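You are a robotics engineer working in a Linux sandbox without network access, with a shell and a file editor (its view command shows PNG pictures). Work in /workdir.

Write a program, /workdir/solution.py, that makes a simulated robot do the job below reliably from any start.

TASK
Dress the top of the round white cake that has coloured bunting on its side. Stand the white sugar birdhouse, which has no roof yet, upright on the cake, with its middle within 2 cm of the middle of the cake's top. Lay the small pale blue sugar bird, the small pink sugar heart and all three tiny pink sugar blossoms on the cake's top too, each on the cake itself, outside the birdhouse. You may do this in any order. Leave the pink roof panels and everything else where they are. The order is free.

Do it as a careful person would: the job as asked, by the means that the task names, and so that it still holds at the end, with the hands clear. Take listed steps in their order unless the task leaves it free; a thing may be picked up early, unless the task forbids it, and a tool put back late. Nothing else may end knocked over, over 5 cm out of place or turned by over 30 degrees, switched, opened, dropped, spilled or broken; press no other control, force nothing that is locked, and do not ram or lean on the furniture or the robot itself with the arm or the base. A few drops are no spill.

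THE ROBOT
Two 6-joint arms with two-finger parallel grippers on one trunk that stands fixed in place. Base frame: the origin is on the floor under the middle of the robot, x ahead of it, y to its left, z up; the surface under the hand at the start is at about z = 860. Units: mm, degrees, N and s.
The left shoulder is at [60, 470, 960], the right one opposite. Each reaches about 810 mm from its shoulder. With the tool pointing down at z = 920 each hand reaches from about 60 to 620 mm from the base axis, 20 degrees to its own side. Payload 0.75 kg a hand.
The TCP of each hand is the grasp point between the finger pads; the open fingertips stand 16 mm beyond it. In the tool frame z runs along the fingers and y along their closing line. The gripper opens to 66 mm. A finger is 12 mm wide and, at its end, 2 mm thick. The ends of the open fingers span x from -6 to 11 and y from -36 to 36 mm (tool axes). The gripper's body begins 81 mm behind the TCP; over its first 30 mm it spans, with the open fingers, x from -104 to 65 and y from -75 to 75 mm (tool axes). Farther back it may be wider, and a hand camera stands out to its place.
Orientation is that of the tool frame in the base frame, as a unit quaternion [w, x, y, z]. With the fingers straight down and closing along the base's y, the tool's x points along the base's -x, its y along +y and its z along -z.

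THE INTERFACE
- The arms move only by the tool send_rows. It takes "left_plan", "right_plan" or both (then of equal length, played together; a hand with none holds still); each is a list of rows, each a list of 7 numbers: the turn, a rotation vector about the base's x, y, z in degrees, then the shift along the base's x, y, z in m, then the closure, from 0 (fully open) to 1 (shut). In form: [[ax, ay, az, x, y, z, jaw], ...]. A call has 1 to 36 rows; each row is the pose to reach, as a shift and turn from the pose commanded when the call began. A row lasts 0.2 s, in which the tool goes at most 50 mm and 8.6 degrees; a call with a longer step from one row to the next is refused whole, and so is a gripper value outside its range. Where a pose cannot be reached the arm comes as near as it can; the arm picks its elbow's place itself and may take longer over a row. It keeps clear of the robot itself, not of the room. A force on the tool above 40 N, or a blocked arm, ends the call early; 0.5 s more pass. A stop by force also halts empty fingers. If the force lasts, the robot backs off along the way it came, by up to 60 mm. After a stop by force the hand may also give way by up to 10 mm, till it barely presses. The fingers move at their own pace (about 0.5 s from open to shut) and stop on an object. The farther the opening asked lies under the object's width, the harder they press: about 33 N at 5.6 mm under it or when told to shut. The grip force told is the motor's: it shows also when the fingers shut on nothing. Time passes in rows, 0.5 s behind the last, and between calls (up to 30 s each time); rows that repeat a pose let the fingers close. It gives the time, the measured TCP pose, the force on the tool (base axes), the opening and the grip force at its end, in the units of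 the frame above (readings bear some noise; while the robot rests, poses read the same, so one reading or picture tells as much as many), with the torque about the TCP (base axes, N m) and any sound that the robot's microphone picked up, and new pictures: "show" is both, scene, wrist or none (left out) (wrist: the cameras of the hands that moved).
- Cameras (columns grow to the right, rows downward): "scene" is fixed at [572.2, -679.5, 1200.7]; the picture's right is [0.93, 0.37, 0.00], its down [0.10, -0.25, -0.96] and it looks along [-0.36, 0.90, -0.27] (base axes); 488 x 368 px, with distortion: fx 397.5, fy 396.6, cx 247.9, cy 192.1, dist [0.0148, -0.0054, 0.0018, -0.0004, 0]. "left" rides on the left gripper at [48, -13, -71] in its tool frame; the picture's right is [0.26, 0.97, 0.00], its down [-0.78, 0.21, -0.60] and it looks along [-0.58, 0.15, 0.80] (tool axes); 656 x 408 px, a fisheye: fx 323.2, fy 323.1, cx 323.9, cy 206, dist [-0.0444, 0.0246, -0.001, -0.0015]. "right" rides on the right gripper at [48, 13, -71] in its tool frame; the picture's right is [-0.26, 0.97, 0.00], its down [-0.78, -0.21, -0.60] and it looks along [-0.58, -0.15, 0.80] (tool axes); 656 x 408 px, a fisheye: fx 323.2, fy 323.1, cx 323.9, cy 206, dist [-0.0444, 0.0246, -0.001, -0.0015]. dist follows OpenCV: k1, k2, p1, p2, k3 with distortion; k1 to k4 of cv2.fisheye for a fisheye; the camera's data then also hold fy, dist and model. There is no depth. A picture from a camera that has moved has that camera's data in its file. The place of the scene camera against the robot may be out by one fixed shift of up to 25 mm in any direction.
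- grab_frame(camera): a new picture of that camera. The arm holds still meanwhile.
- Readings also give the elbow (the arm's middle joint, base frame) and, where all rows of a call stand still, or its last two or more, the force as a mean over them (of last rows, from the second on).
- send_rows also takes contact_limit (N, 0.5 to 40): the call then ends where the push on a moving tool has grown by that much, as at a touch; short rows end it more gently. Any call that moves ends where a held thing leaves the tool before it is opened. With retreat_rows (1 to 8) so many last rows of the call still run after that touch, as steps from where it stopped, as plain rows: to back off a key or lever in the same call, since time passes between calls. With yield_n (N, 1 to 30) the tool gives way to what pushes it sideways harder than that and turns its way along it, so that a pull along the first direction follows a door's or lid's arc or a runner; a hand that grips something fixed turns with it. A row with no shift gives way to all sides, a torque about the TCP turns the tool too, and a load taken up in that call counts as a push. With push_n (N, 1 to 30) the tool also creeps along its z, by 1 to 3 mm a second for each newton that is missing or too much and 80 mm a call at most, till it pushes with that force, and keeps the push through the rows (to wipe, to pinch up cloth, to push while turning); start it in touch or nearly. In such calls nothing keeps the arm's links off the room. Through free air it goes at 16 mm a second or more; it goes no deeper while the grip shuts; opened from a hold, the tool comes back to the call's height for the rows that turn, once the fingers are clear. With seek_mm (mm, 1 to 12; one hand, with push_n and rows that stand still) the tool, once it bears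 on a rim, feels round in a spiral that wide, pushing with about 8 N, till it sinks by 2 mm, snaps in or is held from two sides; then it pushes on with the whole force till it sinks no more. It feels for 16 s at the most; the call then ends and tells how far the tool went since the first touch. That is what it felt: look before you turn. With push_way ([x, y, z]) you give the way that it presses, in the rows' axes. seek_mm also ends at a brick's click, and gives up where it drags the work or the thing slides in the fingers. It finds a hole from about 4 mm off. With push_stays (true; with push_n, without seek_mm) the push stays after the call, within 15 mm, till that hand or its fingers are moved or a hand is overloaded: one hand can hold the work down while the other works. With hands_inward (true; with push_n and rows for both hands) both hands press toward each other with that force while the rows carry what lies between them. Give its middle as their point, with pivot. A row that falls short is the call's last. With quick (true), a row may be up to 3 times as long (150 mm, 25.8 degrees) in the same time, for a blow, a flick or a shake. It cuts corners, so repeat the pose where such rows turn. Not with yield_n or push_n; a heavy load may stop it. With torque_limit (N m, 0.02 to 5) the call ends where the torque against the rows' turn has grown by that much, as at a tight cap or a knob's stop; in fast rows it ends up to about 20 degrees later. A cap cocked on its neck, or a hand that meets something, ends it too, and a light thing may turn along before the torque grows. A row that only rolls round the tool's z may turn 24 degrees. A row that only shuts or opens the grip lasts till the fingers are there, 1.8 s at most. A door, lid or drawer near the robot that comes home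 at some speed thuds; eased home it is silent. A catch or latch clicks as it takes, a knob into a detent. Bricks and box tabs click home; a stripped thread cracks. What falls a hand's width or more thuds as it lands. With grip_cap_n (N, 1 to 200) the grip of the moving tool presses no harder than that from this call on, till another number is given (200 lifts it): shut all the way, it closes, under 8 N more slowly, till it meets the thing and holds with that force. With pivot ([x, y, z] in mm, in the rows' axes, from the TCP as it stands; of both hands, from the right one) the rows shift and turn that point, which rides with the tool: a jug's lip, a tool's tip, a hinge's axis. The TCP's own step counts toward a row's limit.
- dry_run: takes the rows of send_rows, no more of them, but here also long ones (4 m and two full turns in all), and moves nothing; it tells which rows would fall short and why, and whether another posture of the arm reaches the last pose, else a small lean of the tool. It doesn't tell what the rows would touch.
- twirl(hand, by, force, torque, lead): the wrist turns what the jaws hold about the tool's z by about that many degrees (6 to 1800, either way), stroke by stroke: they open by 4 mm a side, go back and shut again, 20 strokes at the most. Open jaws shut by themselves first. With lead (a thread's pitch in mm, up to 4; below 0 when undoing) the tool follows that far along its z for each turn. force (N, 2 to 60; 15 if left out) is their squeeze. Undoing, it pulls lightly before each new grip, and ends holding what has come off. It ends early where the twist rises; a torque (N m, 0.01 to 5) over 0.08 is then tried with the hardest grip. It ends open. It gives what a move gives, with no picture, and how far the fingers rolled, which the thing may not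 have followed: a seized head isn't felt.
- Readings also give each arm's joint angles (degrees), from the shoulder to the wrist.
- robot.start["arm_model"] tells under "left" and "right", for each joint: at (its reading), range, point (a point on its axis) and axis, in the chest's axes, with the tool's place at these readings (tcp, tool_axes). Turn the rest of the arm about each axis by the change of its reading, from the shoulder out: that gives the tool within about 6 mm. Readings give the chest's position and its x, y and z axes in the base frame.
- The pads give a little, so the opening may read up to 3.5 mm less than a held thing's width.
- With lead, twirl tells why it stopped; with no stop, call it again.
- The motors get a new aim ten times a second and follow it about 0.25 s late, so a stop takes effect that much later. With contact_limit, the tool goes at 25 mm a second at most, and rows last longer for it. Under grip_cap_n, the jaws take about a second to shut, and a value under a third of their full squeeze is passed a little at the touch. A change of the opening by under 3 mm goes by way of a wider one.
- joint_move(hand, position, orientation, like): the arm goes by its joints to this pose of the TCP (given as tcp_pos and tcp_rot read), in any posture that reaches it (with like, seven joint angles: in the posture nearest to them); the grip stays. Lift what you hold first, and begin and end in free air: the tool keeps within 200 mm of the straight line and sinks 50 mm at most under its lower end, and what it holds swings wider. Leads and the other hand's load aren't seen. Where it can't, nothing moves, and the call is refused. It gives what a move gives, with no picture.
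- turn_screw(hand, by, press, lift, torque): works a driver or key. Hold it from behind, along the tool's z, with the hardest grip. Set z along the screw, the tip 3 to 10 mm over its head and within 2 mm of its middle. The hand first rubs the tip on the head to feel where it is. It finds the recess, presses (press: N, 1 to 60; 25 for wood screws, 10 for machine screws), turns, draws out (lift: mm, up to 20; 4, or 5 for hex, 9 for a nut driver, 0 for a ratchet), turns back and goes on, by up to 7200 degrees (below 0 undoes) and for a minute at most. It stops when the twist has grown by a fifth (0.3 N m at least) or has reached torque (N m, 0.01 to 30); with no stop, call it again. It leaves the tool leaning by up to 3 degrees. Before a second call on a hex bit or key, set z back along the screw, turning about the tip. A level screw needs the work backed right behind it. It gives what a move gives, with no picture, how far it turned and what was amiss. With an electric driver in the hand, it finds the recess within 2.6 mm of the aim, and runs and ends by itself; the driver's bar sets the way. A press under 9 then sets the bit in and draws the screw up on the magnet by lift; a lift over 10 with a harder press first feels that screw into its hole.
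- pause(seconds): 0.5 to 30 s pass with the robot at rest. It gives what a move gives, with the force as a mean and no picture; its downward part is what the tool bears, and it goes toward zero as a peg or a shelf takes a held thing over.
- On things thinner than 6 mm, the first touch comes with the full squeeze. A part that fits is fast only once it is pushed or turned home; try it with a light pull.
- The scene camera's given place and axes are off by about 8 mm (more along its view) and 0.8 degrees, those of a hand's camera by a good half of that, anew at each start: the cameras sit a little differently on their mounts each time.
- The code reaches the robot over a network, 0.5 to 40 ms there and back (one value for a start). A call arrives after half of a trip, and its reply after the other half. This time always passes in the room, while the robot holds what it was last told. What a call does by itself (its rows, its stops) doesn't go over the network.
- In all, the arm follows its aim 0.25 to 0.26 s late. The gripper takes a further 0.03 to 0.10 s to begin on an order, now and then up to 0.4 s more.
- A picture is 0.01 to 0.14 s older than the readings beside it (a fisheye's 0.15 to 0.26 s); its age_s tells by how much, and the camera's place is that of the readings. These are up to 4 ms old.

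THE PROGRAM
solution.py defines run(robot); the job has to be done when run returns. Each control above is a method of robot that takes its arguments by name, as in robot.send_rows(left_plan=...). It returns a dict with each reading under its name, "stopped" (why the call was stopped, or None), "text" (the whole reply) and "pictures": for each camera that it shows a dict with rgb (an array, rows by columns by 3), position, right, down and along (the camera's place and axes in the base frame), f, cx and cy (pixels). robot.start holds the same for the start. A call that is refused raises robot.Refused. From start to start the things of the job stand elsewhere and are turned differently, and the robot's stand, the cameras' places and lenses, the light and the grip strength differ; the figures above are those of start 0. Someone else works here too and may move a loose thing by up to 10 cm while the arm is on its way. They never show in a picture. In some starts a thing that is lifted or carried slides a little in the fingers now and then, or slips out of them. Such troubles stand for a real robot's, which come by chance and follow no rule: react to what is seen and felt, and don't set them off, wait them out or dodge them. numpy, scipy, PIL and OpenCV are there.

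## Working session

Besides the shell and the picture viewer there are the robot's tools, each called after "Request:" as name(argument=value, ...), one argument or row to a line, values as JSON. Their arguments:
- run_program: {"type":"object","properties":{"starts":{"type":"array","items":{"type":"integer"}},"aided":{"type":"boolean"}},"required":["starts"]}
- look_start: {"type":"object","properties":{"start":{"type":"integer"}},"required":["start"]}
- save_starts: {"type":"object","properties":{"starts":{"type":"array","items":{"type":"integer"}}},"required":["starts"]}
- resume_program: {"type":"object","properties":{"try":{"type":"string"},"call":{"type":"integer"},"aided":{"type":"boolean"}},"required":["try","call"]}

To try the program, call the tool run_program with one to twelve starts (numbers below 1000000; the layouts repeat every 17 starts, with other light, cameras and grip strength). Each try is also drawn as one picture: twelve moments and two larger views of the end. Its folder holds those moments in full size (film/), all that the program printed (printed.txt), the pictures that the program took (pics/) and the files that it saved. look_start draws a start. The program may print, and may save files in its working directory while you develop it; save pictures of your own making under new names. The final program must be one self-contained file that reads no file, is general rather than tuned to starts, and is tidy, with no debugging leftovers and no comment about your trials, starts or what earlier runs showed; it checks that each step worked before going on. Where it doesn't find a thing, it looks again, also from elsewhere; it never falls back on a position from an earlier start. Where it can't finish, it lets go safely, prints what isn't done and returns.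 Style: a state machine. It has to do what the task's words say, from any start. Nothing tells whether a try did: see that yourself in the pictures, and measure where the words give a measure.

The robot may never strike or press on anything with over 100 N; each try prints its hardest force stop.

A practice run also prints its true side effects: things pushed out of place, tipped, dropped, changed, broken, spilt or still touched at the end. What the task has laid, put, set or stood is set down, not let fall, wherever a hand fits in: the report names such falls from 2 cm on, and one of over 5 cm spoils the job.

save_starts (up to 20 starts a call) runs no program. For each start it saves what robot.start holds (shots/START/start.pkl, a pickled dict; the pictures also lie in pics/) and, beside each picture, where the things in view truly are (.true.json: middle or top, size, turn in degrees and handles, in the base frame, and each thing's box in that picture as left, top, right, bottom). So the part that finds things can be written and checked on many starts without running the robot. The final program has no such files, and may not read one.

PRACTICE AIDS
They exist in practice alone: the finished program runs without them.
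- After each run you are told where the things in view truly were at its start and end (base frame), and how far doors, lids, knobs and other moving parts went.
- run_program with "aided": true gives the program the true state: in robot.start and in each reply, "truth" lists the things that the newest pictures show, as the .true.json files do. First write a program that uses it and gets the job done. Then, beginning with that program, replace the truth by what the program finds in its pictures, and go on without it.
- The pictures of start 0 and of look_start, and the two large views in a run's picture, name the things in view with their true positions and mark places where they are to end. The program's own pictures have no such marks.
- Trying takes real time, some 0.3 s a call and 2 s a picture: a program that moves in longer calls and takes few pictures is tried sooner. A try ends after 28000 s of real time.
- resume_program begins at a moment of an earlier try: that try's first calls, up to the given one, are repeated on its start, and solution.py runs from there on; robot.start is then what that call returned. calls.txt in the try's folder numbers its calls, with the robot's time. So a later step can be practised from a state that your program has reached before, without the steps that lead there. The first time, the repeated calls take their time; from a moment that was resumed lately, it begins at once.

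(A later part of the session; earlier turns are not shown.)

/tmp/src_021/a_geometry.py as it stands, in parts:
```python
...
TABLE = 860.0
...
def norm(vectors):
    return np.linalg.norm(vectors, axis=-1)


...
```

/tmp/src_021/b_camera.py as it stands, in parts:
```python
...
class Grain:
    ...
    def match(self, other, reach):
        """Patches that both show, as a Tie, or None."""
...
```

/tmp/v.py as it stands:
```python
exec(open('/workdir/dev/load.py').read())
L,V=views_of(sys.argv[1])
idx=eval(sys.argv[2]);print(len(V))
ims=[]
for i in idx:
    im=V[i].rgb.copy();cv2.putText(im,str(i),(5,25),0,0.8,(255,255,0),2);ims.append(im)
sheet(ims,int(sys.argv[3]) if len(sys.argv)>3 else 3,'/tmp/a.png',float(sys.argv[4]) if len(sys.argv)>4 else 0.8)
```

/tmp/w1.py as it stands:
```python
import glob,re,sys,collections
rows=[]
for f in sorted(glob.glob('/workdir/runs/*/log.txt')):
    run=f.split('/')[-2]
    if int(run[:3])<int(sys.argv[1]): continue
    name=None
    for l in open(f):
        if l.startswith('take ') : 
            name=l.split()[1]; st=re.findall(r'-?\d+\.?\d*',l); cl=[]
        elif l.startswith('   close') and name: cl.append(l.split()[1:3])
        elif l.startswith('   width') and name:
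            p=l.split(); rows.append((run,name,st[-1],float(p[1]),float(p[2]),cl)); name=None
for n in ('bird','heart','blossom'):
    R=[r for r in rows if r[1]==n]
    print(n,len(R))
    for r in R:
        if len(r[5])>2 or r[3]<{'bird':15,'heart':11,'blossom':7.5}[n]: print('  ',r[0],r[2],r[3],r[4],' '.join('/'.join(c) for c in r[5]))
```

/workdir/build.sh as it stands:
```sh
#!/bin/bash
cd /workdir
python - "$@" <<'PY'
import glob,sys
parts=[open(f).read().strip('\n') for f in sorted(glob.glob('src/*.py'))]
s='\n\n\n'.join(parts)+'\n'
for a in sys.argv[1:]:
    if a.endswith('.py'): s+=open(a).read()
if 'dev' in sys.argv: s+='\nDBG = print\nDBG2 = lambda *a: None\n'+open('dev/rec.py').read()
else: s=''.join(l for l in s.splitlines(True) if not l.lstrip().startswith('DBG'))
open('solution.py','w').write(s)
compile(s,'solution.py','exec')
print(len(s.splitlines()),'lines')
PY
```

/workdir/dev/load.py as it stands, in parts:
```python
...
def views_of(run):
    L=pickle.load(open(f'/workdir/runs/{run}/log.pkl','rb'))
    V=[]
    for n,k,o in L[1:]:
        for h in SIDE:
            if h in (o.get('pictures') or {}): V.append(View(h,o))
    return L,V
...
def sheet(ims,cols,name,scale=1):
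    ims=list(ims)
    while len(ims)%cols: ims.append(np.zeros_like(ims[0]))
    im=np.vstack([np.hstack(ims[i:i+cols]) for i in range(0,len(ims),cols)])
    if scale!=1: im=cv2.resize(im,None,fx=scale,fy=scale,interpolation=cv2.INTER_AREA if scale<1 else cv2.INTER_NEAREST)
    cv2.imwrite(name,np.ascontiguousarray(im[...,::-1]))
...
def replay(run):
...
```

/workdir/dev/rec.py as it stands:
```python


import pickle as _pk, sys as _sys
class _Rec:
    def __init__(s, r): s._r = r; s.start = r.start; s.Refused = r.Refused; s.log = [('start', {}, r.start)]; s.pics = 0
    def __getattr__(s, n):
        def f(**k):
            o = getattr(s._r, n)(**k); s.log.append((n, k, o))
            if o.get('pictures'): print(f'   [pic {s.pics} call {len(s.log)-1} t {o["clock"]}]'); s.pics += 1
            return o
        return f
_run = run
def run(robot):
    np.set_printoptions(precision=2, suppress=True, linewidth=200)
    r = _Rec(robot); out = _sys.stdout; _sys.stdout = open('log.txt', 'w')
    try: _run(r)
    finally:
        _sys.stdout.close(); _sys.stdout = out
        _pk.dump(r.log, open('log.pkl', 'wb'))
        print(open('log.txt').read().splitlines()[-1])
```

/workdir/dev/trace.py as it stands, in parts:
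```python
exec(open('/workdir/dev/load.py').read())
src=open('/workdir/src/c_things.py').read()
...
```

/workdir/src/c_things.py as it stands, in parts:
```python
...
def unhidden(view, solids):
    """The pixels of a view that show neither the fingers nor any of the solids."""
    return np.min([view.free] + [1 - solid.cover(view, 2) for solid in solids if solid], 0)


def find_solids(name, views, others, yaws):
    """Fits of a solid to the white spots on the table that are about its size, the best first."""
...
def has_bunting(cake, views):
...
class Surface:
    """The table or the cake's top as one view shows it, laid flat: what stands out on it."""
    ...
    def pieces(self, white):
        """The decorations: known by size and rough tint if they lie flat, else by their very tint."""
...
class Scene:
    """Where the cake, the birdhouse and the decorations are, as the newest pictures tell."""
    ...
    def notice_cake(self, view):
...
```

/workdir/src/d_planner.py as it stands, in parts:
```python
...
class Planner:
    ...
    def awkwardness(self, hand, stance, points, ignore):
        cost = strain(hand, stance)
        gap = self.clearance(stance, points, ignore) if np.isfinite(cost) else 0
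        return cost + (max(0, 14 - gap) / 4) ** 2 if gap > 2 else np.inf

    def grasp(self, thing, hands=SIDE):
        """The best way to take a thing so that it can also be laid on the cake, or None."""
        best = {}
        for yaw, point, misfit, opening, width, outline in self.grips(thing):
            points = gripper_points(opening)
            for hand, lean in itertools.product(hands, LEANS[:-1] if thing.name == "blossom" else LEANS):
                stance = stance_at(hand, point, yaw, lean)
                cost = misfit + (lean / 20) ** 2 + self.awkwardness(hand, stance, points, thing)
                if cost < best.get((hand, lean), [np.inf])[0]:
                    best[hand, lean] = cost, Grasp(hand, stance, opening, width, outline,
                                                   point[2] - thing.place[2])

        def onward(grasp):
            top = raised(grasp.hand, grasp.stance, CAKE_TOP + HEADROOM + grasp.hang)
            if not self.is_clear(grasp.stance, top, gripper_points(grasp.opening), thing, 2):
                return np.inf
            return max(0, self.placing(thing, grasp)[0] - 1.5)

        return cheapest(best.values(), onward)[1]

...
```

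```bash
cd /workdir; cat /tmp/o1 | tail -1; python - <<'E'
d='src/d_planner.py'
s=open(d).read()
a='cost = misfit + (lean / 20) ** 2 + self.awkwardness(hand, stance, points, thing)'
assert a in s
s=s.replace(a,'''cost = (misfit + (lean / 20) ** 2 + (max(0, lean - 15) / 6) ** 2 * isinstance(thing, Piece)
                        + self.awkwardness(hand, stance, points, thing))''')
open(d,'w').write(s)
E
(OMP_NUM_THREADS=1 python /tmp/t9.py 012_start{2,5,14,13,7} > /tmp/o1 2>&1 &) ; OMP_NUM_THREADS=1 python /tmp/t9.py 012_start{10,23} 009_start{1,9,12} > /tmp/o2 2>&1; sleep 25; cat /tmp/o1 /tmp/o2
```

```text
start10 bi:l0, he:l21, bl:l8, bl:r8, bl:r15, house22:r8 
start2 bi:l0, he:l8, bl:l15, bl:r0, bl:r8, house56:r15 
start5 bi:l0, he:l15, bl:l8, bl:r15, bl:r0, house22:r8 
start14 bi:l15, he:l15, bl:l15, bl:r8 awk7, bl:r0, house22:r8 
start13 bi:l0, he:l15, bl:l15, bl:r0, ASIDE[ 435. -240.] house22:r8, bl:r8, house22:r8 
start7 bi:l15, he:l8, bl:l15, bl:r15, ASIDE[ 465. -240.] house22:r8, bl:r8, house22:r8 
start17 bi:l0, he:l8, bl:l15, bl:r0, bl:r8, house22:r15 
start10 bi:l0, he:l21, bl:l8, bl:r8, bl:r15, house22:r8 
start23 bi:l15, he:l15, bl:l15, bl:r21, bl:r0, house22:r15 
start1 bi:l0, he:l21, bl:l8, bl:r8, bl:r15 c9, house22:r21 
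start9 bi:l8, he:l15 c4, bl:l21 c3, bl:r21, bl:r15, house22:r26 
start12 bi:l0, he:l8, bl:l15, bl:r21, bl:r0, house22:r8 
```

```bash
cd /workdir; ./build.sh dev
```

```text
1759 lines
```

Request:
run_program(
  starts=[29,31,19,26,21,22,28,33,34,36,37,38],
)

```text
start 29: the program ran to its end; ended at 399 s after 154 calls; force stops 0; side effects: none; picture: runs/023_start29/film.png
truly, at the start (base frame, mm): sugar bird middle [509.0, 169.0, 862.0], turned -61.0 degrees; display cake top top [340.0, 0.0, 960.0], turned -90.0 degrees; sugar blossom middle [341.0, -126.0, 862.0], turned 95.0 degrees; sugar blossom middle [322.0, -290.0, 862.0], turned 120.0 degrees; sugar heart middle [477.0, 234.0, 861.0], turned 116.0 degrees; sugar birdhouse middle [433.0, -136.0, 905.0], turned 0.0 degrees; display cake middle [340.0, 0.0, 910.0], turned -90.0 degrees; drying pad middle [635.0, 195.0, 869.0], turned -94.0 degrees; sugar disc middle [660.0, 197.0, 876.0], turned -90.0 degrees; gum paste sheet middle [590.0, 410.0, 872.0]
truly, at the end (base frame, mm): sugar bird middle [305.0, 27.0, 962.0], turned -78.0 degrees; display cake top top [340.0, 0.0, 960.0], turned -90.0 degrees; sugar blossom middle [313.0, -42.0, 962.0], turned 92.0 degrees; sugar blossom middle [389.0, -2.0, 962.0], turned 120.0 degrees; sugar heart middle [368.0, 53.0, 961.0], turned -86.0 degrees; sugar birdhouse middle [337.0, 0.0, 1005.0], turned 55.0 degrees
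truly, parts that move: plunger button slides from 0 (shut) to 5 (open) mm: -0 at the start, -0 to -0 on the way, -0 at the end; turntable plate turns from 0 (shut) to 360 (open) degrees: -0 at the start, -0 to -0 on the way, -0 at the end
The cake is dressed.

start 31: the program ran to its end; ended at 662 s after 244 calls; force stops 0; side effects: sugar bird was dropped, not set down; sugar bird was let fall 11 cm into its place; picture: runs/023_start31/film.png
truly, at the start (base frame, mm): sugar bird middle [507.0, 89.0, 862.0], turned -56.0 degrees; display cake top top [340.0, 0.0, 960.0], turned -90.0 degrees; sugar blossom middle [465.0, -317.0, 862.0], turned 156.0 degrees; sugar blossom middle [290.0, 287.0, 862.0], turned -159.0 degrees; sugar heart middle [518.0, 207.0, 861.0], turned 90.0 degrees; sugar birdhouse middle [475.0, -194.0, 905.0], turned 0.0 degrees; display cake middle [340.0, 0.0, 910.0], turned -90.0 degrees; kitchen scale tare button middle [524.0, 680.0, 879.0], slid to -0.0 (shut 0.0, open 2.0); dried paste offcut middle [541.0, 624.0, 862.0], turned -55.0 degrees; gum paste ball middle [600.0, 530.0, 884.0]; kitchen scale middle [610.0, 735.0, 869.0], turned -90.0 degrees
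truly, at the end (base frame, mm): sugar bird middle [304.0, 88.0, 862.0], turned -111.0 degrees; display cake top top [340.0, 0.0, 960.0], turned -90.0 degrees; sugar blossom middle [365.0, -40.0, 962.0], turned -175.0 degrees; sugar blossom middle [292.0, 10.0, 962.0], turned -166.0 degrees; sugar heart middle [323.0, -45.0, 961.0], turned 77.0 degrees; sugar birdhouse middle [336.0, 3.0, 1005.0], turned 65.0 degrees
truly, parts that move: kitchen scale tare button slides from 0 (shut) to 2 (open) mm: -0 at the start, -0 to -0 on the way, -0 at the end; plunger button slides from 0 (shut) to 5 (open) mm: -0 at the start, -0 to -0 on the way, -0 at the end; turntable plate turns from 0 (shut) to 360 (open) degrees: -0 at the start, -0 to -0 on the way, -0 at the end
Not done, or not seen done: bird

start 19: the program ran to its end; ended at 485 s after 203 calls; force stops 0; side effects: none; picture: runs/023_start19/film.png
truly, at the start (base frame, mm): sugar bird middle [492.0, 254.0, 862.0], turned 4.0 degrees; display cake top top [340.0, 0.0, 960.0], turned -90.0 degrees; sugar blossom middle [255.0, -219.0, 862.0], turned 166.0 degrees; sugar blossom middle [345.0, 295.0, 862.0], turned 173.0 degrees; sugar heart middle [258.0, 172.0, 861.0], turned 99.0 degrees; sugar birdhouse middle [477.0, -70.0, 905.0], turned 0.0 degrees; display cake middle [340.0, 0.0, 910.0], turned -90.0 degrees; kitchen scale tare button middle [524.0, 680.0, 879.0], slid to -0.0 (shut 0.0, open 2.0); dried paste offcut middle [541.0, 624.0, 862.0], turned -55.0 degrees; kitchen scale middle [610.0, 735.0, 869.0], turned -90.0 degrees; gum paste ball middle [600.0, 530.0, 884.0]
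truly, at the end (base frame, mm): sugar bird middle [375.0, -36.0, 962.0], turned -92.0 degrees; display cake top top [340.0, -1.0, 960.0], turned -90.0 degrees; sugar blossom middle [295.0, 12.0, 962.0], turned -119.0 degrees; sugar blossom middle [314.0, -44.0, 962.0], turned 169.0 degrees; sugar blossom middle [308.0, 35.0, 962.0], turned 156.0 degrees; sugar heart middle [368.0, 44.0, 961.0], turned 15.0 degrees; sugar birdhouse middle [338.0, 0.0, 1005.0], turned 49.0 degrees
truly, parts that move: kitchen scale tare button slides from 0 (shut) to 2 (open) mm: -0 at the start, -0 to -0 on the way, -0 at the end; plunger button slides from 0 (shut) to 5 (open) mm: -0 at the start, -0 to -0 on the way, -0 at the end; turntable plate turns from 0 (shut) to 360 (open) degrees: -0 at the start, -0 to -0 on the way, -0 at the end
The cake is dressed.

start 26: the program ran to its end; ended at 392 s after 157 calls; force stops 0; side effects: none; picture: runs/023_start26/film.png
truly, at the start (base frame, mm): sugar bird middle [438.0, 193.0, 862.0], turned 88.0 degrees; display cake top top [390.0, 0.0, 960.0], turned -90.0 degrees; sugar blossom middle [402.0, -278.0, 862.0], turned -72.0 degrees; sugar blossom middle [505.0, 139.0, 862.0], turned -20.0 degrees; sugar heart middle [376.0, 179.0, 861.0], turned -33.0 degrees; sugar birdhouse middle [547.0, -100.0, 905.0], turned 0.0 degrees; display cake middle [390.0, 0.0, 910.0], turned -90.0 degrees
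truly, at the end (base frame, mm): sugar bird middle [363.0, 37.0, 962.0], turned -83.0 degrees; display cake top top [391.0, 0.0, 960.0], turned -90.0 degrees; sugar blossom middle [366.0, -42.0, 962.0], turned -49.0 degrees; sugar blossom middle [413.0, 46.0, 962.0], turned -80.0 degrees; sugar heart middle [341.0, 3.0, 961.0], turned -50.0 degrees; sugar birdhouse middle [389.0, 3.0, 1005.0], turned 59.0 degrees
truly, parts that move: turntable plate turns from 0 (shut) to 360 (open) degrees: -0 at the start, -0 to -0 on the way, -0 at the end; plunger button slides from 0 (shut) to 5 (open) mm: -0 at the start, -0 to -0 on the way, -0 at the end
The cake is dressed.

start 21: the program ran to its end; ended at 440 s after 167 calls; force stops 0; side effects: none; picture: runs/023_start21/film.png
truly, at the start (base frame, mm): sugar bird middle [422.0, 124.0, 862.0], turned 33.0 degrees; display cake top top [340.0, 0.0, 960.0], turned -90.0 degrees; sugar blossom middle [301.0, -209.0, 862.0], turned 55.0 degrees; sugar blossom middle [512.0, 257.0, 862.0], turned -107.0 degrees; sugar heart middle [263.0, 134.0, 861.0], turned -84.0 degrees; sugar birdhouse middle [441.0, -316.0, 905.0], turned 0.0 degrees; display cake middle [340.0, 0.0, 910.0], turned -90.0 degrees; sugar roof panel middle [642.0, -153.0, 877.0], turned -84.0 degrees; drying pad middle [645.0, -195.0, 869.0], turned -87.0 degrees; sugar roof panel middle [648.0, -237.0, 877.0], turned -93.0 degrees; sugar perch middle [602.0, 245.0, 880.0], turned -90.0 degrees
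truly, at the end (base frame, mm): sugar bird middle [294.0, 23.0, 962.0], turned 130.0 degrees; display cake top top [340.0, 0.0, 960.0], turned -90.0 degrees; sugar blossom middle [363.0, -44.0, 962.0], turned 60.0 degrees; sugar blossom middle [316.0, -44.0, 962.0], turned 112.0 degrees; sugar blossom middle [366.0, 47.0, 962.0], turned -152.0 degrees; sugar heart middle [388.0, -6.0, 961.0], turned -85.0 degrees; sugar birdhouse middle [340.0, -3.0, 1005.0], turned 55.0 degrees
truly, parts that move: plunger button slides from 0 (shut) to 5 (open) mm: -0 at the start, -0 to -0 on the way, -0 at the end; turntable plate turns from 0 (shut) to 360 (open) degrees: -0 at the start, -0 to -0 on the way, -0 at the end
The cake is dressed.

start 22: the program ran to its end; ended at 403 s after 156 calls; force stops 0; side effects: none; picture: runs/023_start22/film.png
truly, at the start (base frame, mm): sugar bird middle [441.0, 184.0, 862.0], turned 24.0 degrees; display cake top top [340.0, 0.0, 960.0], turned -90.0 degrees; sugar blossom middle [372.0, -265.0, 862.0], turned -46.0 degrees; sugar blossom middle [364.0, -200.0, 862.0], turned -43.0 degrees; sugar heart middle [384.0, 134.0, 861.0], turned -142.0 degrees; sugar birdhouse middle [401.0, -160.0, 905.0], turned 0.0 degrees; display cake middle [340.0, 0.0, 910.0], turned -90.0 degrees; sugar roof panel middle [642.0, -153.0, 877.0], turned -84.0 degrees; drying pad middle [645.0, -195.0, 869.0], turned -87.0 degrees; sugar roof panel middle [648.0, -237.0, 877.0], turned -93.0 degrees
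truly, at the end (base frame, mm): sugar bird middle [308.0, 30.0, 962.0], turned -77.0 degrees; display cake top top [340.0, 0.0, 960.0], turned -91.0 degrees; sugar blossom middle [313.0, -42.0, 962.0], turned -47.0 degrees; sugar blossom middle [363.0, 45.0, 962.0], turned 136.0 degrees; sugar heart middle [387.0, -2.0, 961.0], turned -82.0 degrees; sugar birdhouse middle [337.0, 2.0, 1005.0], turned 60.0 degrees
truly, parts that move: plunger button slides from 0 (shut) to 5 (open) mm: -0 at the start, -0 to -0 on the way, -0 at the end; turntable plate turns from 0 (shut) to 360 (open) degrees: -0 at the start, -0 to -0 on the way, -0 at the end
The cake is dressed.

start 28: the program ran to its end; ended at 399 s after 159 calls; force stops 0; side effects: none; picture: runs/023_start28/film.png
truly, at the start (base frame, mm): sugar bird middle [361.0, 203.0, 862.0], turned 71.0 degrees; display cake top top [340.0, 0.0, 960.0], turned -90.0 degrees; sugar blossom middle [495.0, -107.0, 862.0], turned 126.0 degrees; sugar blossom middle [509.0, 223.0, 862.0], turned -70.0 degrees; sugar heart middle [312.0, 205.0, 861.0], turned -156.0 degrees; sugar birdhouse middle [437.0, -265.0, 905.0], turned 0.0 degrees; display cake middle [340.0, 0.0, 910.0], turned -90.0 degrees; sugar perch middle [602.0, 245.0, 880.0], turned -90.0 degrees; drying pad middle [635.0, 195.0, 869.0], turned -94.0 degrees; sugar disc middle [660.0, 197.0, 876.0], turned -90.0 degrees; sugar roof panel middle [642.0, -153.0, 877.0], turned -84.0 degrees; gum paste sheet middle [590.0, 410.0, 872.0]
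truly, at the end (base frame, mm): sugar bird middle [305.0, 29.0, 962.0], turned -76.0 degrees; display cake top top [339.0, 0.0, 960.0], turned -90.0 degrees; sugar blossom middle [313.0, -43.0, 962.0], turned 41.0 degrees; sugar blossom middle [388.0, -3.0, 962.0], turned -96.0 degrees; sugar heart middle [365.0, 45.0, 961.0], turned 144.0 degrees; sugar birdhouse middle [336.0, 2.0, 1005.0], turned 60.0 degrees
truly, parts that move: plunger button slides from 0 (shut) to 5 (open) mm: -0 at the start, -0 to -0 on the way, -0 at the end; turntable plate turns from 0 (shut) to 360 (open) degrees: -0 at the start, -0 to -0 on the way, -0 at the end
The cake is dressed.

start 33: the program ran to its end; ended at 440 s after 161 calls; force stops 0; side effects: none; picture: runs/023_start33/film.png
truly, at the start (base frame, mm): sugar bird middle [482.0, 270.0, 862.0], turned -18.0 degrees; display cake top top [340.0, 0.0, 960.0], turned -90.0 degrees; sugar blossom middle [368.0, -287.0, 862.0], turned -130.0 degrees; sugar blossom middle [331.0, -202.0, 862.0], turned 30.0 degrees; sugar blossom middle [405.0, 233.0, 862.0], turned -115.0 degrees; sugar heart middle [371.0, 257.0, 861.0], turned 145.0 degrees; sugar birdhouse middle [422.0, -307.0, 905.0], turned 0.0 degrees; display cake middle [340.0, 0.0, 910.0], turned -90.0 degrees; sugar perch middle [602.0, 245.0, 880.0], turned -90.0 degrees
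truly, at the end (base frame, mm): sugar bird middle [303.0, 21.0, 962.0], turned -79.0 degrees; display cake top top [341.0, 0.0, 960.0], turned -90.0 degrees; sugar blossom middle [370.0, -35.0, 962.0], turned -69.0 degrees; sugar blossom middle [313.0, -42.0, 962.0], turned 40.0 degrees; sugar blossom middle [366.0, 44.0, 962.0], turned -154.0 degrees; sugar heart middle [391.0, 0.0, 961.0], turned -178.0 degrees; sugar birdhouse middle [338.0, 5.0, 1005.0], turned 60.0 degrees
truly, parts that move: plunger button slides from 0 (shut) to 5 (open) mm: -0 at the start, -0 to -0 on the way, -0 at the end; turntable plate turns from 0 (shut) to 360 (open) degrees: -0 at the start, -0 to -0 on the way, -0 at the end
The cake is dressed.

start 34: the program ran to its end; ended at 410 s after 158 calls; force stops 0; side effects: none; picture: runs/023_start34/film.png
truly, at the start (base frame, mm): sugar bird middle [503.0, 207.0, 862.0], turned 102.0 degrees; display cake top top [340.0, 0.0, 960.0], turned -90.0 degrees; sugar blossom middle [454.0, -238.0, 862.0], turned 72.0 degrees; sugar blossom middle [403.0, 236.0, 862.0], turned 31.0 degrees; sugar heart middle [427.0, 162.0, 861.0], turned -27.0 degrees; sugar birdhouse middle [329.0, -240.0, 905.0], turned 0.0 degrees; display cake middle [340.0, 0.0, 910.0], turned -90.0 degrees
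truly, at the end (base frame, mm): sugar bird middle [307.0, 30.0, 962.0], turned -77.0 degrees; display cake top top [340.0, 0.0, 960.0], turned -90.0 degrees; sugar blossom middle [364.0, -41.0, 962.0], turned 148.0 degrees; sugar blossom middle [312.0, -42.0, 962.0], turned 24.0 degrees; sugar blossom middle [391.0, 0.0, 962.0], turned 13.0 degrees; sugar heart middle [362.0, 42.0, 961.0], turned -58.0 degrees; sugar birdhouse middle [339.0, 0.0, 1005.0], turned 56.0 degrees
truly, parts that move: plunger button slides from 0 (shut) to 5 (open) mm: -0 at the start, -0 to -0 on the way, -0 at the end; turntable plate turns from 0 (shut) to 360 (open) degrees: -0 at the start, -0 to -0 on the way, -0 at the end
The cake is dressed.

start 36: the program ran to its end; ended at 394 s after 158 calls; force stops 0; side effects: none; picture: runs/023_start36/film.png
truly, at the start (base frame, mm): sugar bird middle [492.0, 254.0, 862.0], turned 4.0 degrees; display cake top top [340.0, 0.0, 960.0], turned -90.0 degrees; sugar blossom middle [428.0, -231.0, 862.0], turned -125.0 degrees; sugar blossom middle [255.0, -219.0, 862.0], turned 166.0 degrees; sugar blossom middle [345.0, 295.0, 862.0], turned 173.0 degrees; sugar heart middle [258.0, 172.0, 861.0], turned 99.0 degrees; sugar birdhouse middle [477.0, -70.0, 905.0], turned 0.0 degrees; display cake middle [340.0, 0.0, 910.0], turned -90.0 degrees; kitchen scale tare button middle [524.0, 680.0, 879.0], slid to -0.0 (shut 0.0, open 2.0); dried paste offcut middle [541.0, 624.0, 862.0], turned -55.0 degrees; gum paste ball middle [600.0, 530.0, 884.0]; kitchen scale middle [610.0, 735.0, 869.0], turned -90.0 degrees
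truly, at the end (base frame, mm): sugar bird middle [307.0, 24.0, 962.0], turned -78.0 degrees; display cake top top [341.0, -1.0, 960.0], turned -90.0 degrees; sugar blossom middle [367.0, -43.0, 962.0], turned -104.0 degrees; sugar blossom middle [316.0, -45.0, 962.0], turned 167.0 degrees; sugar blossom middle [392.0, 0.0, 962.0], turned 155.0 degrees; sugar heart middle [368.0, 43.0, 961.0], turned 15.0 degrees; sugar birdhouse middle [341.0, -2.0, 1005.0], turned 60.0 degrees
truly, parts that move: kitchen scale tare button slides from 0 (shut) to 2 (open) mm: -0 at the start, -0 to -0 on the way, -0 at the end; plunger button slides from 0 (shut) to 5 (open) mm: -0 at the start, -0 to -0 on the way, -0 at the end; turntable plate turns from 0 (shut) to 360 (open) degrees: -0 at the start, -0 to -0 on the way, -0 at the end
The cake is dressed.

start 37: the program ran to its end; ended at 482 s after 187 calls; force stops 0; side effects: none; picture: runs/023_start37/film.png
truly, at the start (base frame, mm): sugar bird middle [464.0, 319.0, 862.0], turned 65.0 degrees; display cake top top [340.0, 50.0, 960.0], turned -90.0 degrees; sugar blossom middle [386.0, -229.0, 862.0], turned 106.0 degrees; sugar blossom middle [462.0, -161.0, 862.0], turned -64.0 degrees; sugar blossom middle [457.0, 284.0, 862.0], turned 14.0 degrees; sugar heart middle [346.0, 281.0, 861.0], turned -48.0 degrees; sugar birdhouse middle [374.0, -83.0, 905.0], turned 0.0 degrees; display cake middle [340.0, 50.0, 910.0], turned -90.0 degrees; drying pad middle [635.0, 245.0, 869.0], turned -94.0 degrees; sugar roof panel middle [642.0, -103.0, 877.0], turned -84.0 degrees; sugar disc middle [660.0, 247.0, 876.0], turned -90.0 degrees
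truly, at the end (base frame, mm): sugar bird middle [300.0, 70.0, 962.0], turned -56.0 degrees; display cake top top [340.0, 50.0, 960.0], turned -89.0 degrees; sugar blossom middle [315.0, 11.0, 962.0], turned 112.0 degrees; sugar blossom middle [365.0, 5.0, 962.0], turned -83.0 degrees; sugar blossom middle [363.0, 92.0, 962.0], turned -64.0 degrees; sugar heart middle [386.0, 47.0, 961.0], turned -84.0 degrees; sugar birdhouse middle [344.0, 50.0, 1005.0], turned -116.0 degrees
truly, parts that move: plunger button slides from 0 (shut) to 5 (open) mm: -0 at the start, -0 to -0 on the way, -0 at the end; turntable plate turns from 0 (shut) to 360 (open) degrees: -0 at the start, -0 to -0 on the way, -0 at the end
The cake is dressed.

start 38: the program ran to its end; ended at 434 s after 173 calls; force stops 0; side effects: none; picture: runs/023_start38/film.png
truly, at the start (base frame, mm): sugar bird middle [422.0, 124.0, 862.0], turned 33.0 degrees; display cake top top [340.0, 0.0, 960.0], turned -90.0 degrees; sugar blossom middle [301.0, -209.0, 862.0], turned 55.0 degrees; sugar blossom middle [512.0, 257.0, 862.0], turned -107.0 degrees; sugar heart middle [263.0, 134.0, 861.0], turned -84.0 degrees; sugar birdhouse middle [441.0, -316.0, 905.0], turned 0.0 degrees; display cake middle [340.0, 0.0, 910.0], turned -90.0 degrees; sugar perch middle [602.0, 245.0, 880.0], turned -90.0 degrees
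truly, at the end (base frame, mm): sugar bird middle [288.0, -4.0, 962.0], turned 130.0 degrees; display cake top top [340.0, 0.0, 960.0], turned -90.0 degrees; sugar blossom middle [313.0, -41.0, 962.0], turned 80.0 degrees; sugar blossom middle [364.0, -38.0, 962.0], turned 112.0 degrees; sugar blossom middle [365.0, 46.0, 962.0], turned -152.0 degrees; sugar heart middle [302.0, 35.0, 961.0], turned -85.0 degrees; sugar birdhouse middle [343.0, -1.0, 1005.0], turned 26.0 degrees
truly, parts that move: plunger button slides from 0 (shut) to 5 (open) mm: -0 at the start, -0 to -0 on the way, -0 at the end; turntable plate turns from 0 (shut) to 360 (open) degrees: -0 at the start, -0 to -0 on the way, -0 at the end
The cake is dressed.
```

```bash
cd /workdir; grep -n -E '^[a-z_]+: |width|^(nudge|give_up|take|search|approach)|hard to|   lay|^Not|^The' runs/023_start31/log.txt | cut -c1-150; grep pieces runs/023_start31/log.txt | grep -o "('bird'[^)]*)" | uniq -c; python /tmp/w1.py 23
```

```text
25:approach bird None
32:take bird [ 507.   82.  882. -101.   15.]
40:   width 16.5 18.7 [ 0.01 -1.21  0.62]
43:carry: stopped in row 13 (left hand): the held thing left the tool; the commanded pose is now the measured one
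49:approach bird [ 453.  108. 1037. -102.   15.]
55:align: the bird isn't under the hand
61:approach heart [ 304.  104. 1027.  -68.   21.]
68:take heart [523. 199. 882. -45.   0.]
76:   width 13.2 13.3 [-0.31  0.11  0.87]
81:   lay [317.86  38.52 960.  ] [317.86  38.52 960.   -60.     0.  ] 13.1
92:approach blossom [ 318.   39. 1020.  -60.    0.]
99:take blossom [295. 283. 882. -52.   0.]
108:   width 9.7 10.5 [ 0.67 -0.23  0.09]
113:   lay [294.16   6.53 960.  ] [294.16   6.53 960.   -60.     0.  ] 9.7
123:approach blossom [ 290.   15. 1020.  -60.    0.]
130:take blossom [ 395. -111.  882.   84.   15.]
138:   width 0.2 10.1 [ 2.03 -0.04  0.37]
139:take: the fingers missed the blossom
145:approach blossom [ 392. -125. 1027.   82.   15.]
152:take blossom [ 463. -323.  882.   11.    8.]
161:   width 9.3 10.8 [-0.33 -0.88  0.6 ]
166:   lay [368.42 -46.45 960.  ] [368.42 -46.45 960.    40.     8.  ] 9.3
177:approach blossom [ 361.  -56. 1020.   40.    0.]
184:take blossom [ 391. -299.  882.   32.   15.]
193:   width 9.6 10.7 [ 0.26  0.47 -0.21]
198:   lay [387.53 -13.66 960.  ] [387.53 -13.66 960.    60.    15.  ] 9.6
209:search blossom [ 358.  -55. 1020.   60.    0.]
214:search blossom [ 381.  -98. 1060.  144.    8.]
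219:approach bird [ 378.   94. 1060. -144.    8.]
225:align: the bird isn't under the hand
231:search bird [ 308.  103. 1027.  -70.   21.]
236:approach bird [ 296.   74. 1060.  -59.    8.]
242:align: the bird isn't under the hand
248:search bird [ 304.  103. 1027.  -69.   21.]
253:approach bird [ 296.   74. 1060.  -59.    8.]
259:align: the bird isn't under the hand
265:search bird [ 305.  103. 1027.  -69.   21.]
270:approach bird [ 297.   73. 1060.  -59.    8.]
276:align: the bird isn't under the hand
282:search bird [ 304.  103. 1027.  -69.   21.]
287:approach bird [ 297.   73. 1060.  -59.    8.]
293:align: the bird isn't under the hand
299:search bird [ 304.  103. 1027.  -69.   21.]
304:approach bird [ 296.   74. 1060.  -59.    8.]
310:align: the bird isn't under the hand
316:search bird [ 304.  104. 1027.  -69.   21.]
321:approach bird [ 296.   74. 1060.  -59.    8.]
327:align: the bird isn't under the hand
333:search bird [ 304.  103. 1027.  -68.   21.]
338:approach bird [ 297.   73. 1060.  -59.    8.]
344:align: the bird isn't under the hand
350:approach birdhouse [ 304.  103. 1027.  -69.   21.]
357:take birdhouse [ 474. -199.  973.   -0.   15.]
364:   width 45.5 45.0 [ 0.67 -1.11 -3.32]
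371:   lay [342.86  -3.81 960.  ] [341.28  -2.21 979.53  65.    13.95] 45.5
397:Not done, or not seen done: bird
      1 ('bird', [507.0, 84.0, 860.0], 1)
      1 ('bird', [311.0, 86.0, 860.0], 1)
      1 ('bird', [313.0, 86.0, 860.0], 1)
      7 ('bird', [310.0, 86.0, 860.0], 1)
      2 ('bird', [309.0, 84.0, 860.0], 1)
bird 14
heart 12
blossom 38
   023_start31 15. 0.2 10.1 0.2/1.1 0.2/0.5
```

```bash
cd /workdir; sed -n '41,60p;128,145p;219,235p' runs/023_start31/log.txt | cut -c1-200;  python /tmp/v.py 023_start31 "[13,14,15,16,37,38]" 3 0.8
```

```text
carry bird [ 507.   82.  875. -100.   15.]
   [pic 12 call 31 t 117.2]
carry: stopped in row 13 (left hand): the held thing left the tool; the commanded pose is now the measured one
recover bird [ 457.   89.  977. -102.   15.]
   [pic 13 call 35 t 122.2]
   house fit [ 132.89 -193.47    0.  ] 0 116 0.88
choose bird [ 453.  108. 1037. -102.   15.]
   pieces [('blossom', [295.0, 282.0, 860.0], 1), ('heart', [520.0, 201.0, 860.0], 1), ('blossom', [393.0, -111.0, 860.0], 1), ('blossom', [462.0, -322.0, 860.0], 1), ('bird', [311.0, 86.0, 860.0], 1)
approach bird [ 453.  108. 1037. -102.   15.]
   [pic 14 call 36 t 126.6]
   house fit [ 131.09 -192.82    0.  ] 1 31 0.4
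align bird [298. 127. 977. -70.  21.]
   [pic 15 call 39 t 135.6]
   house fit [ 133.2  -194.46    0.  ] 0 0 0.0
align: the bird isn't under the hand
recover bird [311.  86. 882. -68.  21.]
   [pic 16 call 42 t 141.9]
   house fit [ 131.67 -192.78    0.  ] -1 57 0.75
choose bird [ 304.  104. 1027.  -68.   21.]
   pieces [('blossom', [295.0, 282.0, 860.0], 1), ('heart', [520.0, 201.0, 860.0], 1), ('blossom', [393.0, -111.0, 860.0], 1), ('blossom', [462.0, -322.0, 860.0], 1)] house [ 474.79 -196.87  860.  ] c
   house fit [ 132.08 -196.83    0.  ] 0 25 0.68
   moved [-1.08 -1.23  0.  ] [ 394.36 -111.85  860.     82.     15.  ] Grasp  gap 2.3
take blossom [ 395. -111.  882.   84.   15.]
   lower 14 [-1.49  0.4   0.43] 6.7
   lower 9 [-1.9   0.54  0.16] 6.2
   lower 5 [-1.09  0.67 -0.48] 5.6
   touch 3 0.6 [-0.45  0.98 -0.48] 9.0 262.3
   touch 2 0.5 [-0.35  0.98 -0.48] 9.5 263.2
   close 0.2 1.1 [ 2.13 -0.04 -0.61] 8.9 266.3
   close 0.2 0.5 [ 2.03 -0.04 -0.61] 4.8 267.3
   width 0.2 10.1 [ 2.03 -0.04  0.37]
take: the fingers missed the blossom
recover blossom [ 394. -112.  861.   82.   15.]
   [pic 27 call 102 t 274.9]
   house fit [ 131.72 -194.98    0.  ] -1 54 0.77
choose blossom [ 392. -125. 1027.   82.   15.]
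   pieces [('blossom', [462.0, -322.0, 860.0], 1), ('blossom', [295.0, 7.0, 960.0], 1), ('heart', [326.0, -51.0, 960.0], 1)] house [ 475.64 -198.99  860.  ] cake [343.92  -4.01 860.  ]
approach blossom [ 392. -125. 1027.   82.   15.]
approach bird [ 378.   94. 1060. -144.    8.]
   [pic 38 call 153 t 408.9]
   house fit [ 132.46 -195.87    0.  ] 2 33 0.4
align bird [299. 127. 977. -70.  21.]
   [pic 39 call 156 t 418.2]
   house fit [ 135.61 -196.88    0.  ] 1 0 0.0
align: the bird isn't under the hand
recover bird [314.  85. 882. -70.  21.]
   [pic 40 call 159 t 424.4]
   house fit [ 130.68 -192.34    0.  ] 0 57 0.81
choose bird [ 308.  103. 1027.  -70.   21.]
   pieces [('blossom', [293.0, 11.0, 960.0], 1), ('heart', [324.0, -49.0, 960.0], 1), ('blossom', [367.0, -45.0, 960.0], 1), ('blossom', [387.0, -10.0, 960.0], 1)] house [ 473.06 -196.03  860.  ] cake
search bird [ 308.  103. 1027.  -70.   21.]
   [pic 41 call 160 t 427.2]
   house fit [ 131.79 -194.08    0.  ] -3 93 0.87
choose bird [ 296.   74. 1060.  -59.    8.]
   pieces [('blossom', [293.0, 8.0, 960.0], 1), ('heart', [323.0, -47.0, 960.0], 1), ('blossom', [365.0, -42.0, 960.0], 1), ('blossom', [385.0, -10.0, 960.0], 1), ('bird', [310.0, 86.0, 860.0], 1)] ho
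76
```

View /tmp/a.png

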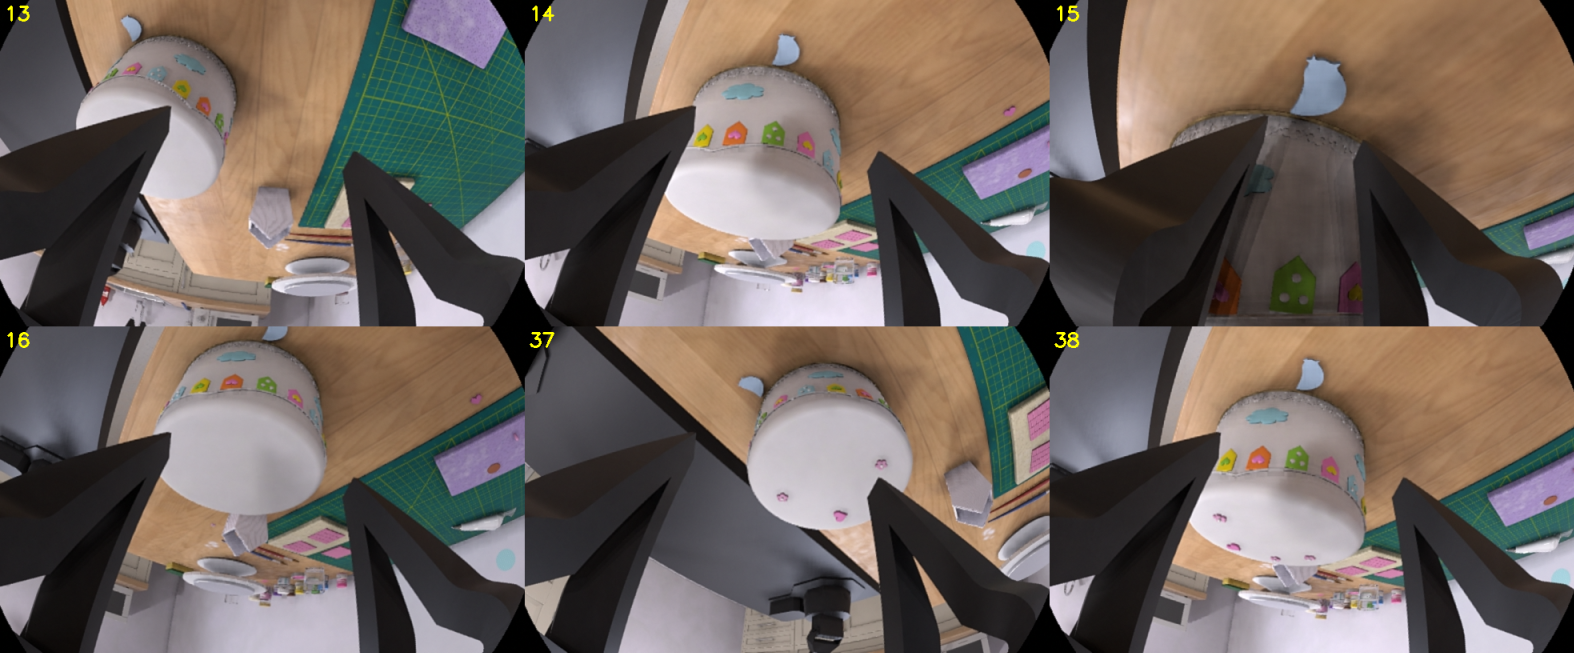

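```bash
cd /workdir; ls runs/023_start31; cat runs/023_start31/printed.txt | head; grep -l -i tipped -r runs --include=*.txt --include=*.json | head; cat > /tmp/g5.py <<'E'
exec(open('/workdir/dev/load.py').read())
L,V,C=replay('023_start31')
cake=next(f for f in find_solids("cake",V[:10],[],(0,)) if f.support>0.4 and has_bunting(f,V[:10]))
S=Scene(cake,V[:10])
ims=[]
for i in (13,14,15,39):
    v=V[i];S.notice_cake(v);cake=S.cake;s=Surface(v,unhidden(v,[cake]),cake,TABLE)
    r,c=np.int32((np.array([310,86])-s.grid[0,0,:2])/0.7)
    box=np.s_[r-60:r+60,c-60:c+60]
    g=lambda a,lo,hi:np.repeat(np.uint8(np.clip((a-lo)/(hi-lo),0,1)*255)[...,None],3,2)
    ims+=[np.uint8(s.rgb[box]),g(s.strength[box],0,5),g(s.seen[box]*0.6+0.4*(norm(s.grid[box][...,:2]-cake.place[:2])>81),0,1),g(s.ground[box]*1.,0,1)]
    DBG2=lambda s,*a:print('   ',*a)
    print(i,cake.place,[ (p.name,p.flat,np.ptp(p.outline,axis=0)) for p in s.pieces(S.white[v.hand])])
sheet(ims,4,'/tmp/a.png',2)
E
python /tmp/g5.py
```

```text
calls.txt
film
film.png
log.pkl
log.txt
pics
printed.txt
solution.py
Not done, or not seen done: bird
    [311.46  86.04 860.  ] [19.86 30.94] 1.0889277 [-0.12  0.1 ] [(False, np.float64(0.4729245288153229), 'bird')]
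13 [342.84  -4.49 860.  ] [('bird', True, array([23.1, 30.8], dtype=float32))]
    [309.98  86.8  860.  ] [19.13 31.51] 0.74836826 [-0.12  0.1 ] [(False, np.float64(0.5757654213066662), 'bird')]
    [519.89 201.66 860.  ] [14.   15.91] 1.7169797 [0.5  0.33] [(False, np.float64(0.14514494321759905), 'heart')]
14 [342.45  -3.49 860.  ] [('bird', True, array([23.1, 31.5], dtype=float32)), ('heart', True, array([14. , 15.4], dtype=float32))]
15 [342.45  -3.49 860.  ] []
39 [342.45  -3.49 860.  ] []
```

View /tmp/a.png

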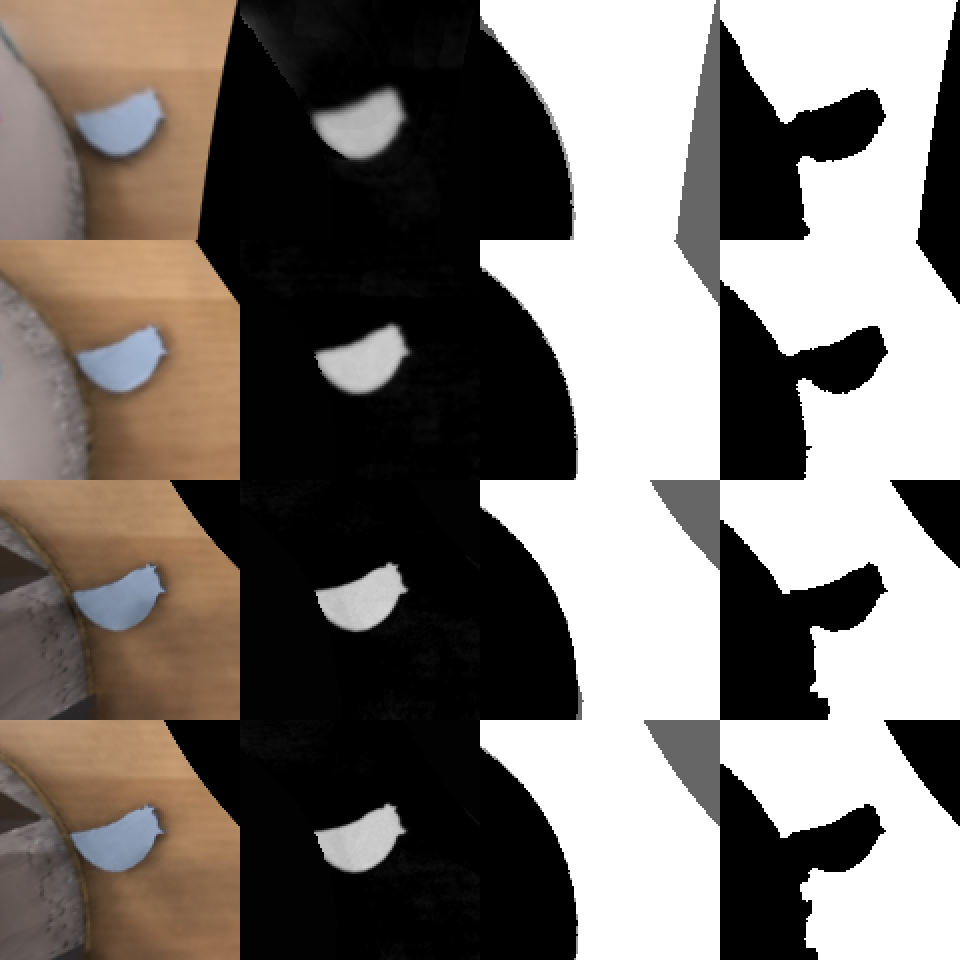

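```bash
cd /workdir; python - <<'E'
exec(open('/workdir/dev/load.py').read())
L,V=views_of('021_start29')
ims=[V[i].rgb[0:260,180:480] for i in (15,20,21,22,23,24,25,len(V)-1)]
sheet(ims,4,'/tmp/a.png',1.3)
E
sed -n '120,140p' runs/021_start29/log.txt | cut -c1-200
```

```text
   width 13.1 12.9 [-0.17 -1.65 -0.16]
carry heart [505. 181. 875. -46.  15.]
   [pic 23 call 88 t 258.2]
   house fit [  94.52 -139.98    0.  ] 1 23 0.66
lower heart [390.   3. 977. -80.  15.]
   lay [390.33   2.65 960.  ] [390.33   2.65 960.   -80.    15.  ] 13.1
   lower 10 [-2.35 -0.9  -4.3 ] 7.5
   lower 6 [-2.   -1.22 -1.6 ] 7.7
   touch 3 1.0 [-1.49 -1.87 -1.6 ] 14.5 263.3
   touch 2 1.0 [-1.44 -2.15 -1.6 ] 5.3 264.2
let_go heart [390.   3. 963. -80.  15.]
verify heart [390.   3. 985. -80.  15.]
   [pic 24 call 97 t 270.9]
   house fit [  93.13 -138.82    0.  ] 1 83 0.87
choose heart [ 356.   52. 1020.  -80.    0.]
   pieces [('blossom', [462.0, 132.0, 860.0], 1), ('blossom', [324.0, -289.0, 860.0], 1), ('blossom', [342.0, -125.0, 860.0], 1), ('bird', [306.0, 35.0, 960.0], 1), ('heart', [390.0, 2.0, 960.0], 1)] 
approach blossom [ 356.   52. 1020.  -80.    0.]
   [pic 25 call 98 t 276.6]
   house fit [  93.13 -138.82    0.  ] 1 0 0.0
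align blossom [450. 141. 977. -36.   8.]
   [pic 26 call 101 t 286.6]
```

View /tmp/a.png

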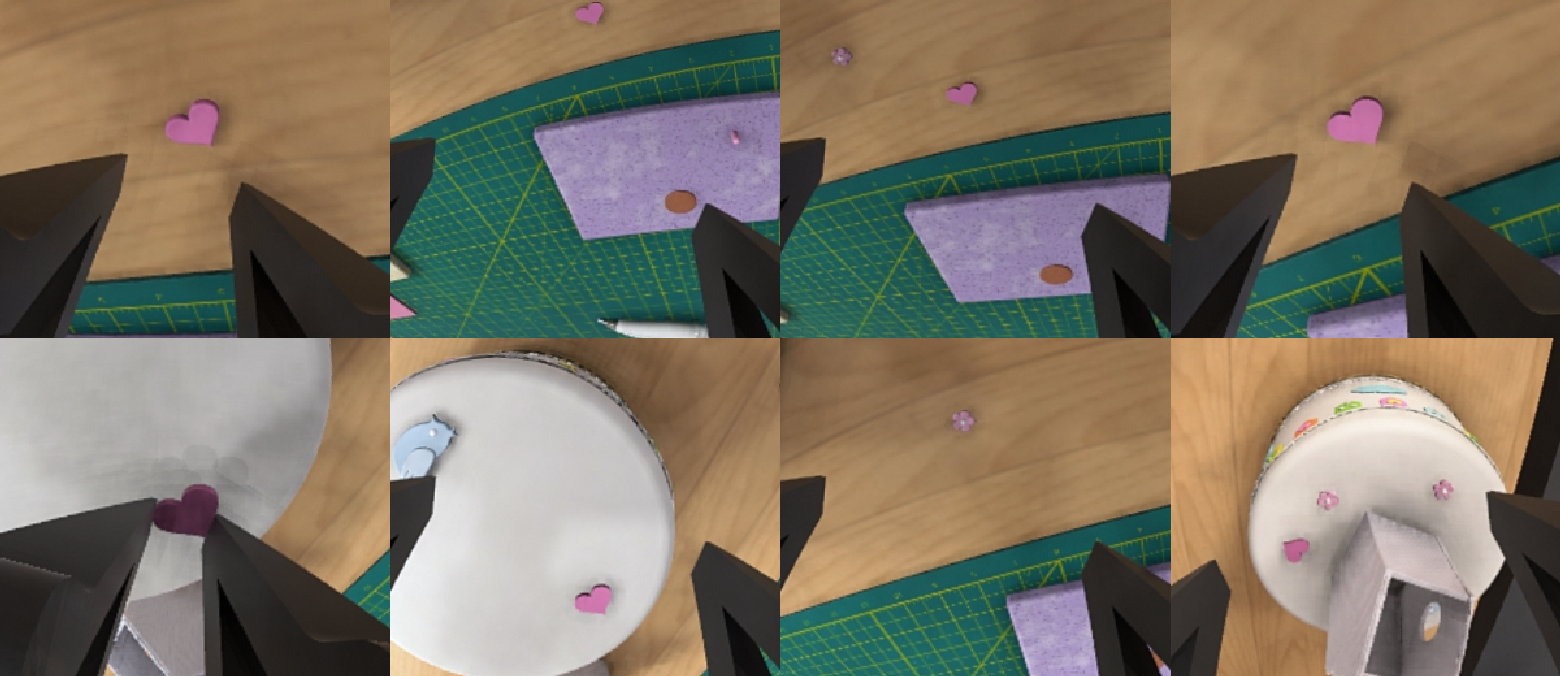

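```bash
cd /workdir; cat > /tmp/d1.py <<'E'
import glob,re,ast,numpy as np
n=0;carr=0;tries=0;slip=0
for f in sorted(glob.glob('/workdir/runs/*/log.txt')):
    run=f.split('/')[-2]
    T=open(f).read()
    if 'ROW' in T or '\ntake ' not in T: continue
    tries+=1;L=T.split('\n');had=0
    for i,l in enumerate(L):
        if re.match(r'^(take|carry|lower): .*(left the)',l):
            m=re.match(r'recover (\w+) \[(.*)\]',L[i+1])
            if not m: continue
            name,p=m[1],np.array(m[2].split(),float)
            before=next((x for x in L[i::-1] if x.startswith('   pieces')),None)
            known=ast.literal_eval(before[10:before.index(' house')])
            after=None
            for x in L[i:]:
                if x.startswith('   pieces'):
                    P=[q for q in ast.literal_eval(x[10:x.index(' house')]) if q[0]==name and all(np.linalg.norm(np.subtract(q[1],k[1]))>8 for k in known if k[0]==name)]
                    if P: after=P[0];break
            n+=1;had=1
            print(run,l.split(':')[0],name,p[:3],after and (after[1],after[2],int(np.linalg.norm(p[:2]-after[1][:2]))))
    slip+=had
print(n,'drops in',slip,'of',tries)
E
python /tmp/d1.py
```

```text
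Traceback (most recent call last):
  File "/tmp/d1.py", line 21, in <module>
    print(run,l.split(':')[0],name,p[:3],after and (after[1],after[2],int(np.linalg.norm(p[:2]-after[1][:2]))))
                                                             ~~~~~^^^
IndexError: tuple index out of range
```

```bash
cd /workdir; sed -i 's/after\[2\],int/after[2:],int/' /tmp/d1.py; python /tmp/d1.py
```

```text
009_start10 carry bird [326.  57. 972.] ([313.0, 92.0, 860.0], (), 37)
009_start10 take bird [315.  92. 868.] None
009_start10 carry heart [331.  24. 975.] ([343.0, 28.0, 960.0], (), 12)
009_start10 carry blossom [ 411. -260.  978.] ([412.0, -261.0, 860.0], (), 1)
009_start12 carry bird [301.  32. 977.] ([291.0, 13.0, 960.0], (), 21)
009_start15 carry bird [301.  28. 977.] ([365.0, 110.0, 860.0], (), 104)
009_start15 carry bird [389. -23. 977.] ([393.0, 13.0, 960.0], (), 36)
009_start7 take bird [418. 127. 872.] ([298.0, 23.0, 960.0], (), 158)
009_start7 carry blossom [ 430. -109. 1067.] ([347.0, -54.0, 960.0], (), 99)Traceback (most recent call last):
  File "/tmp/d1.py", line 14, in <module>
    known=ast.literal_eval(before[10:before.index(' house')])
                                     ^^^^^^^^^^^^
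AttributeError: 'NoneType' object has no attribute 'index'
```

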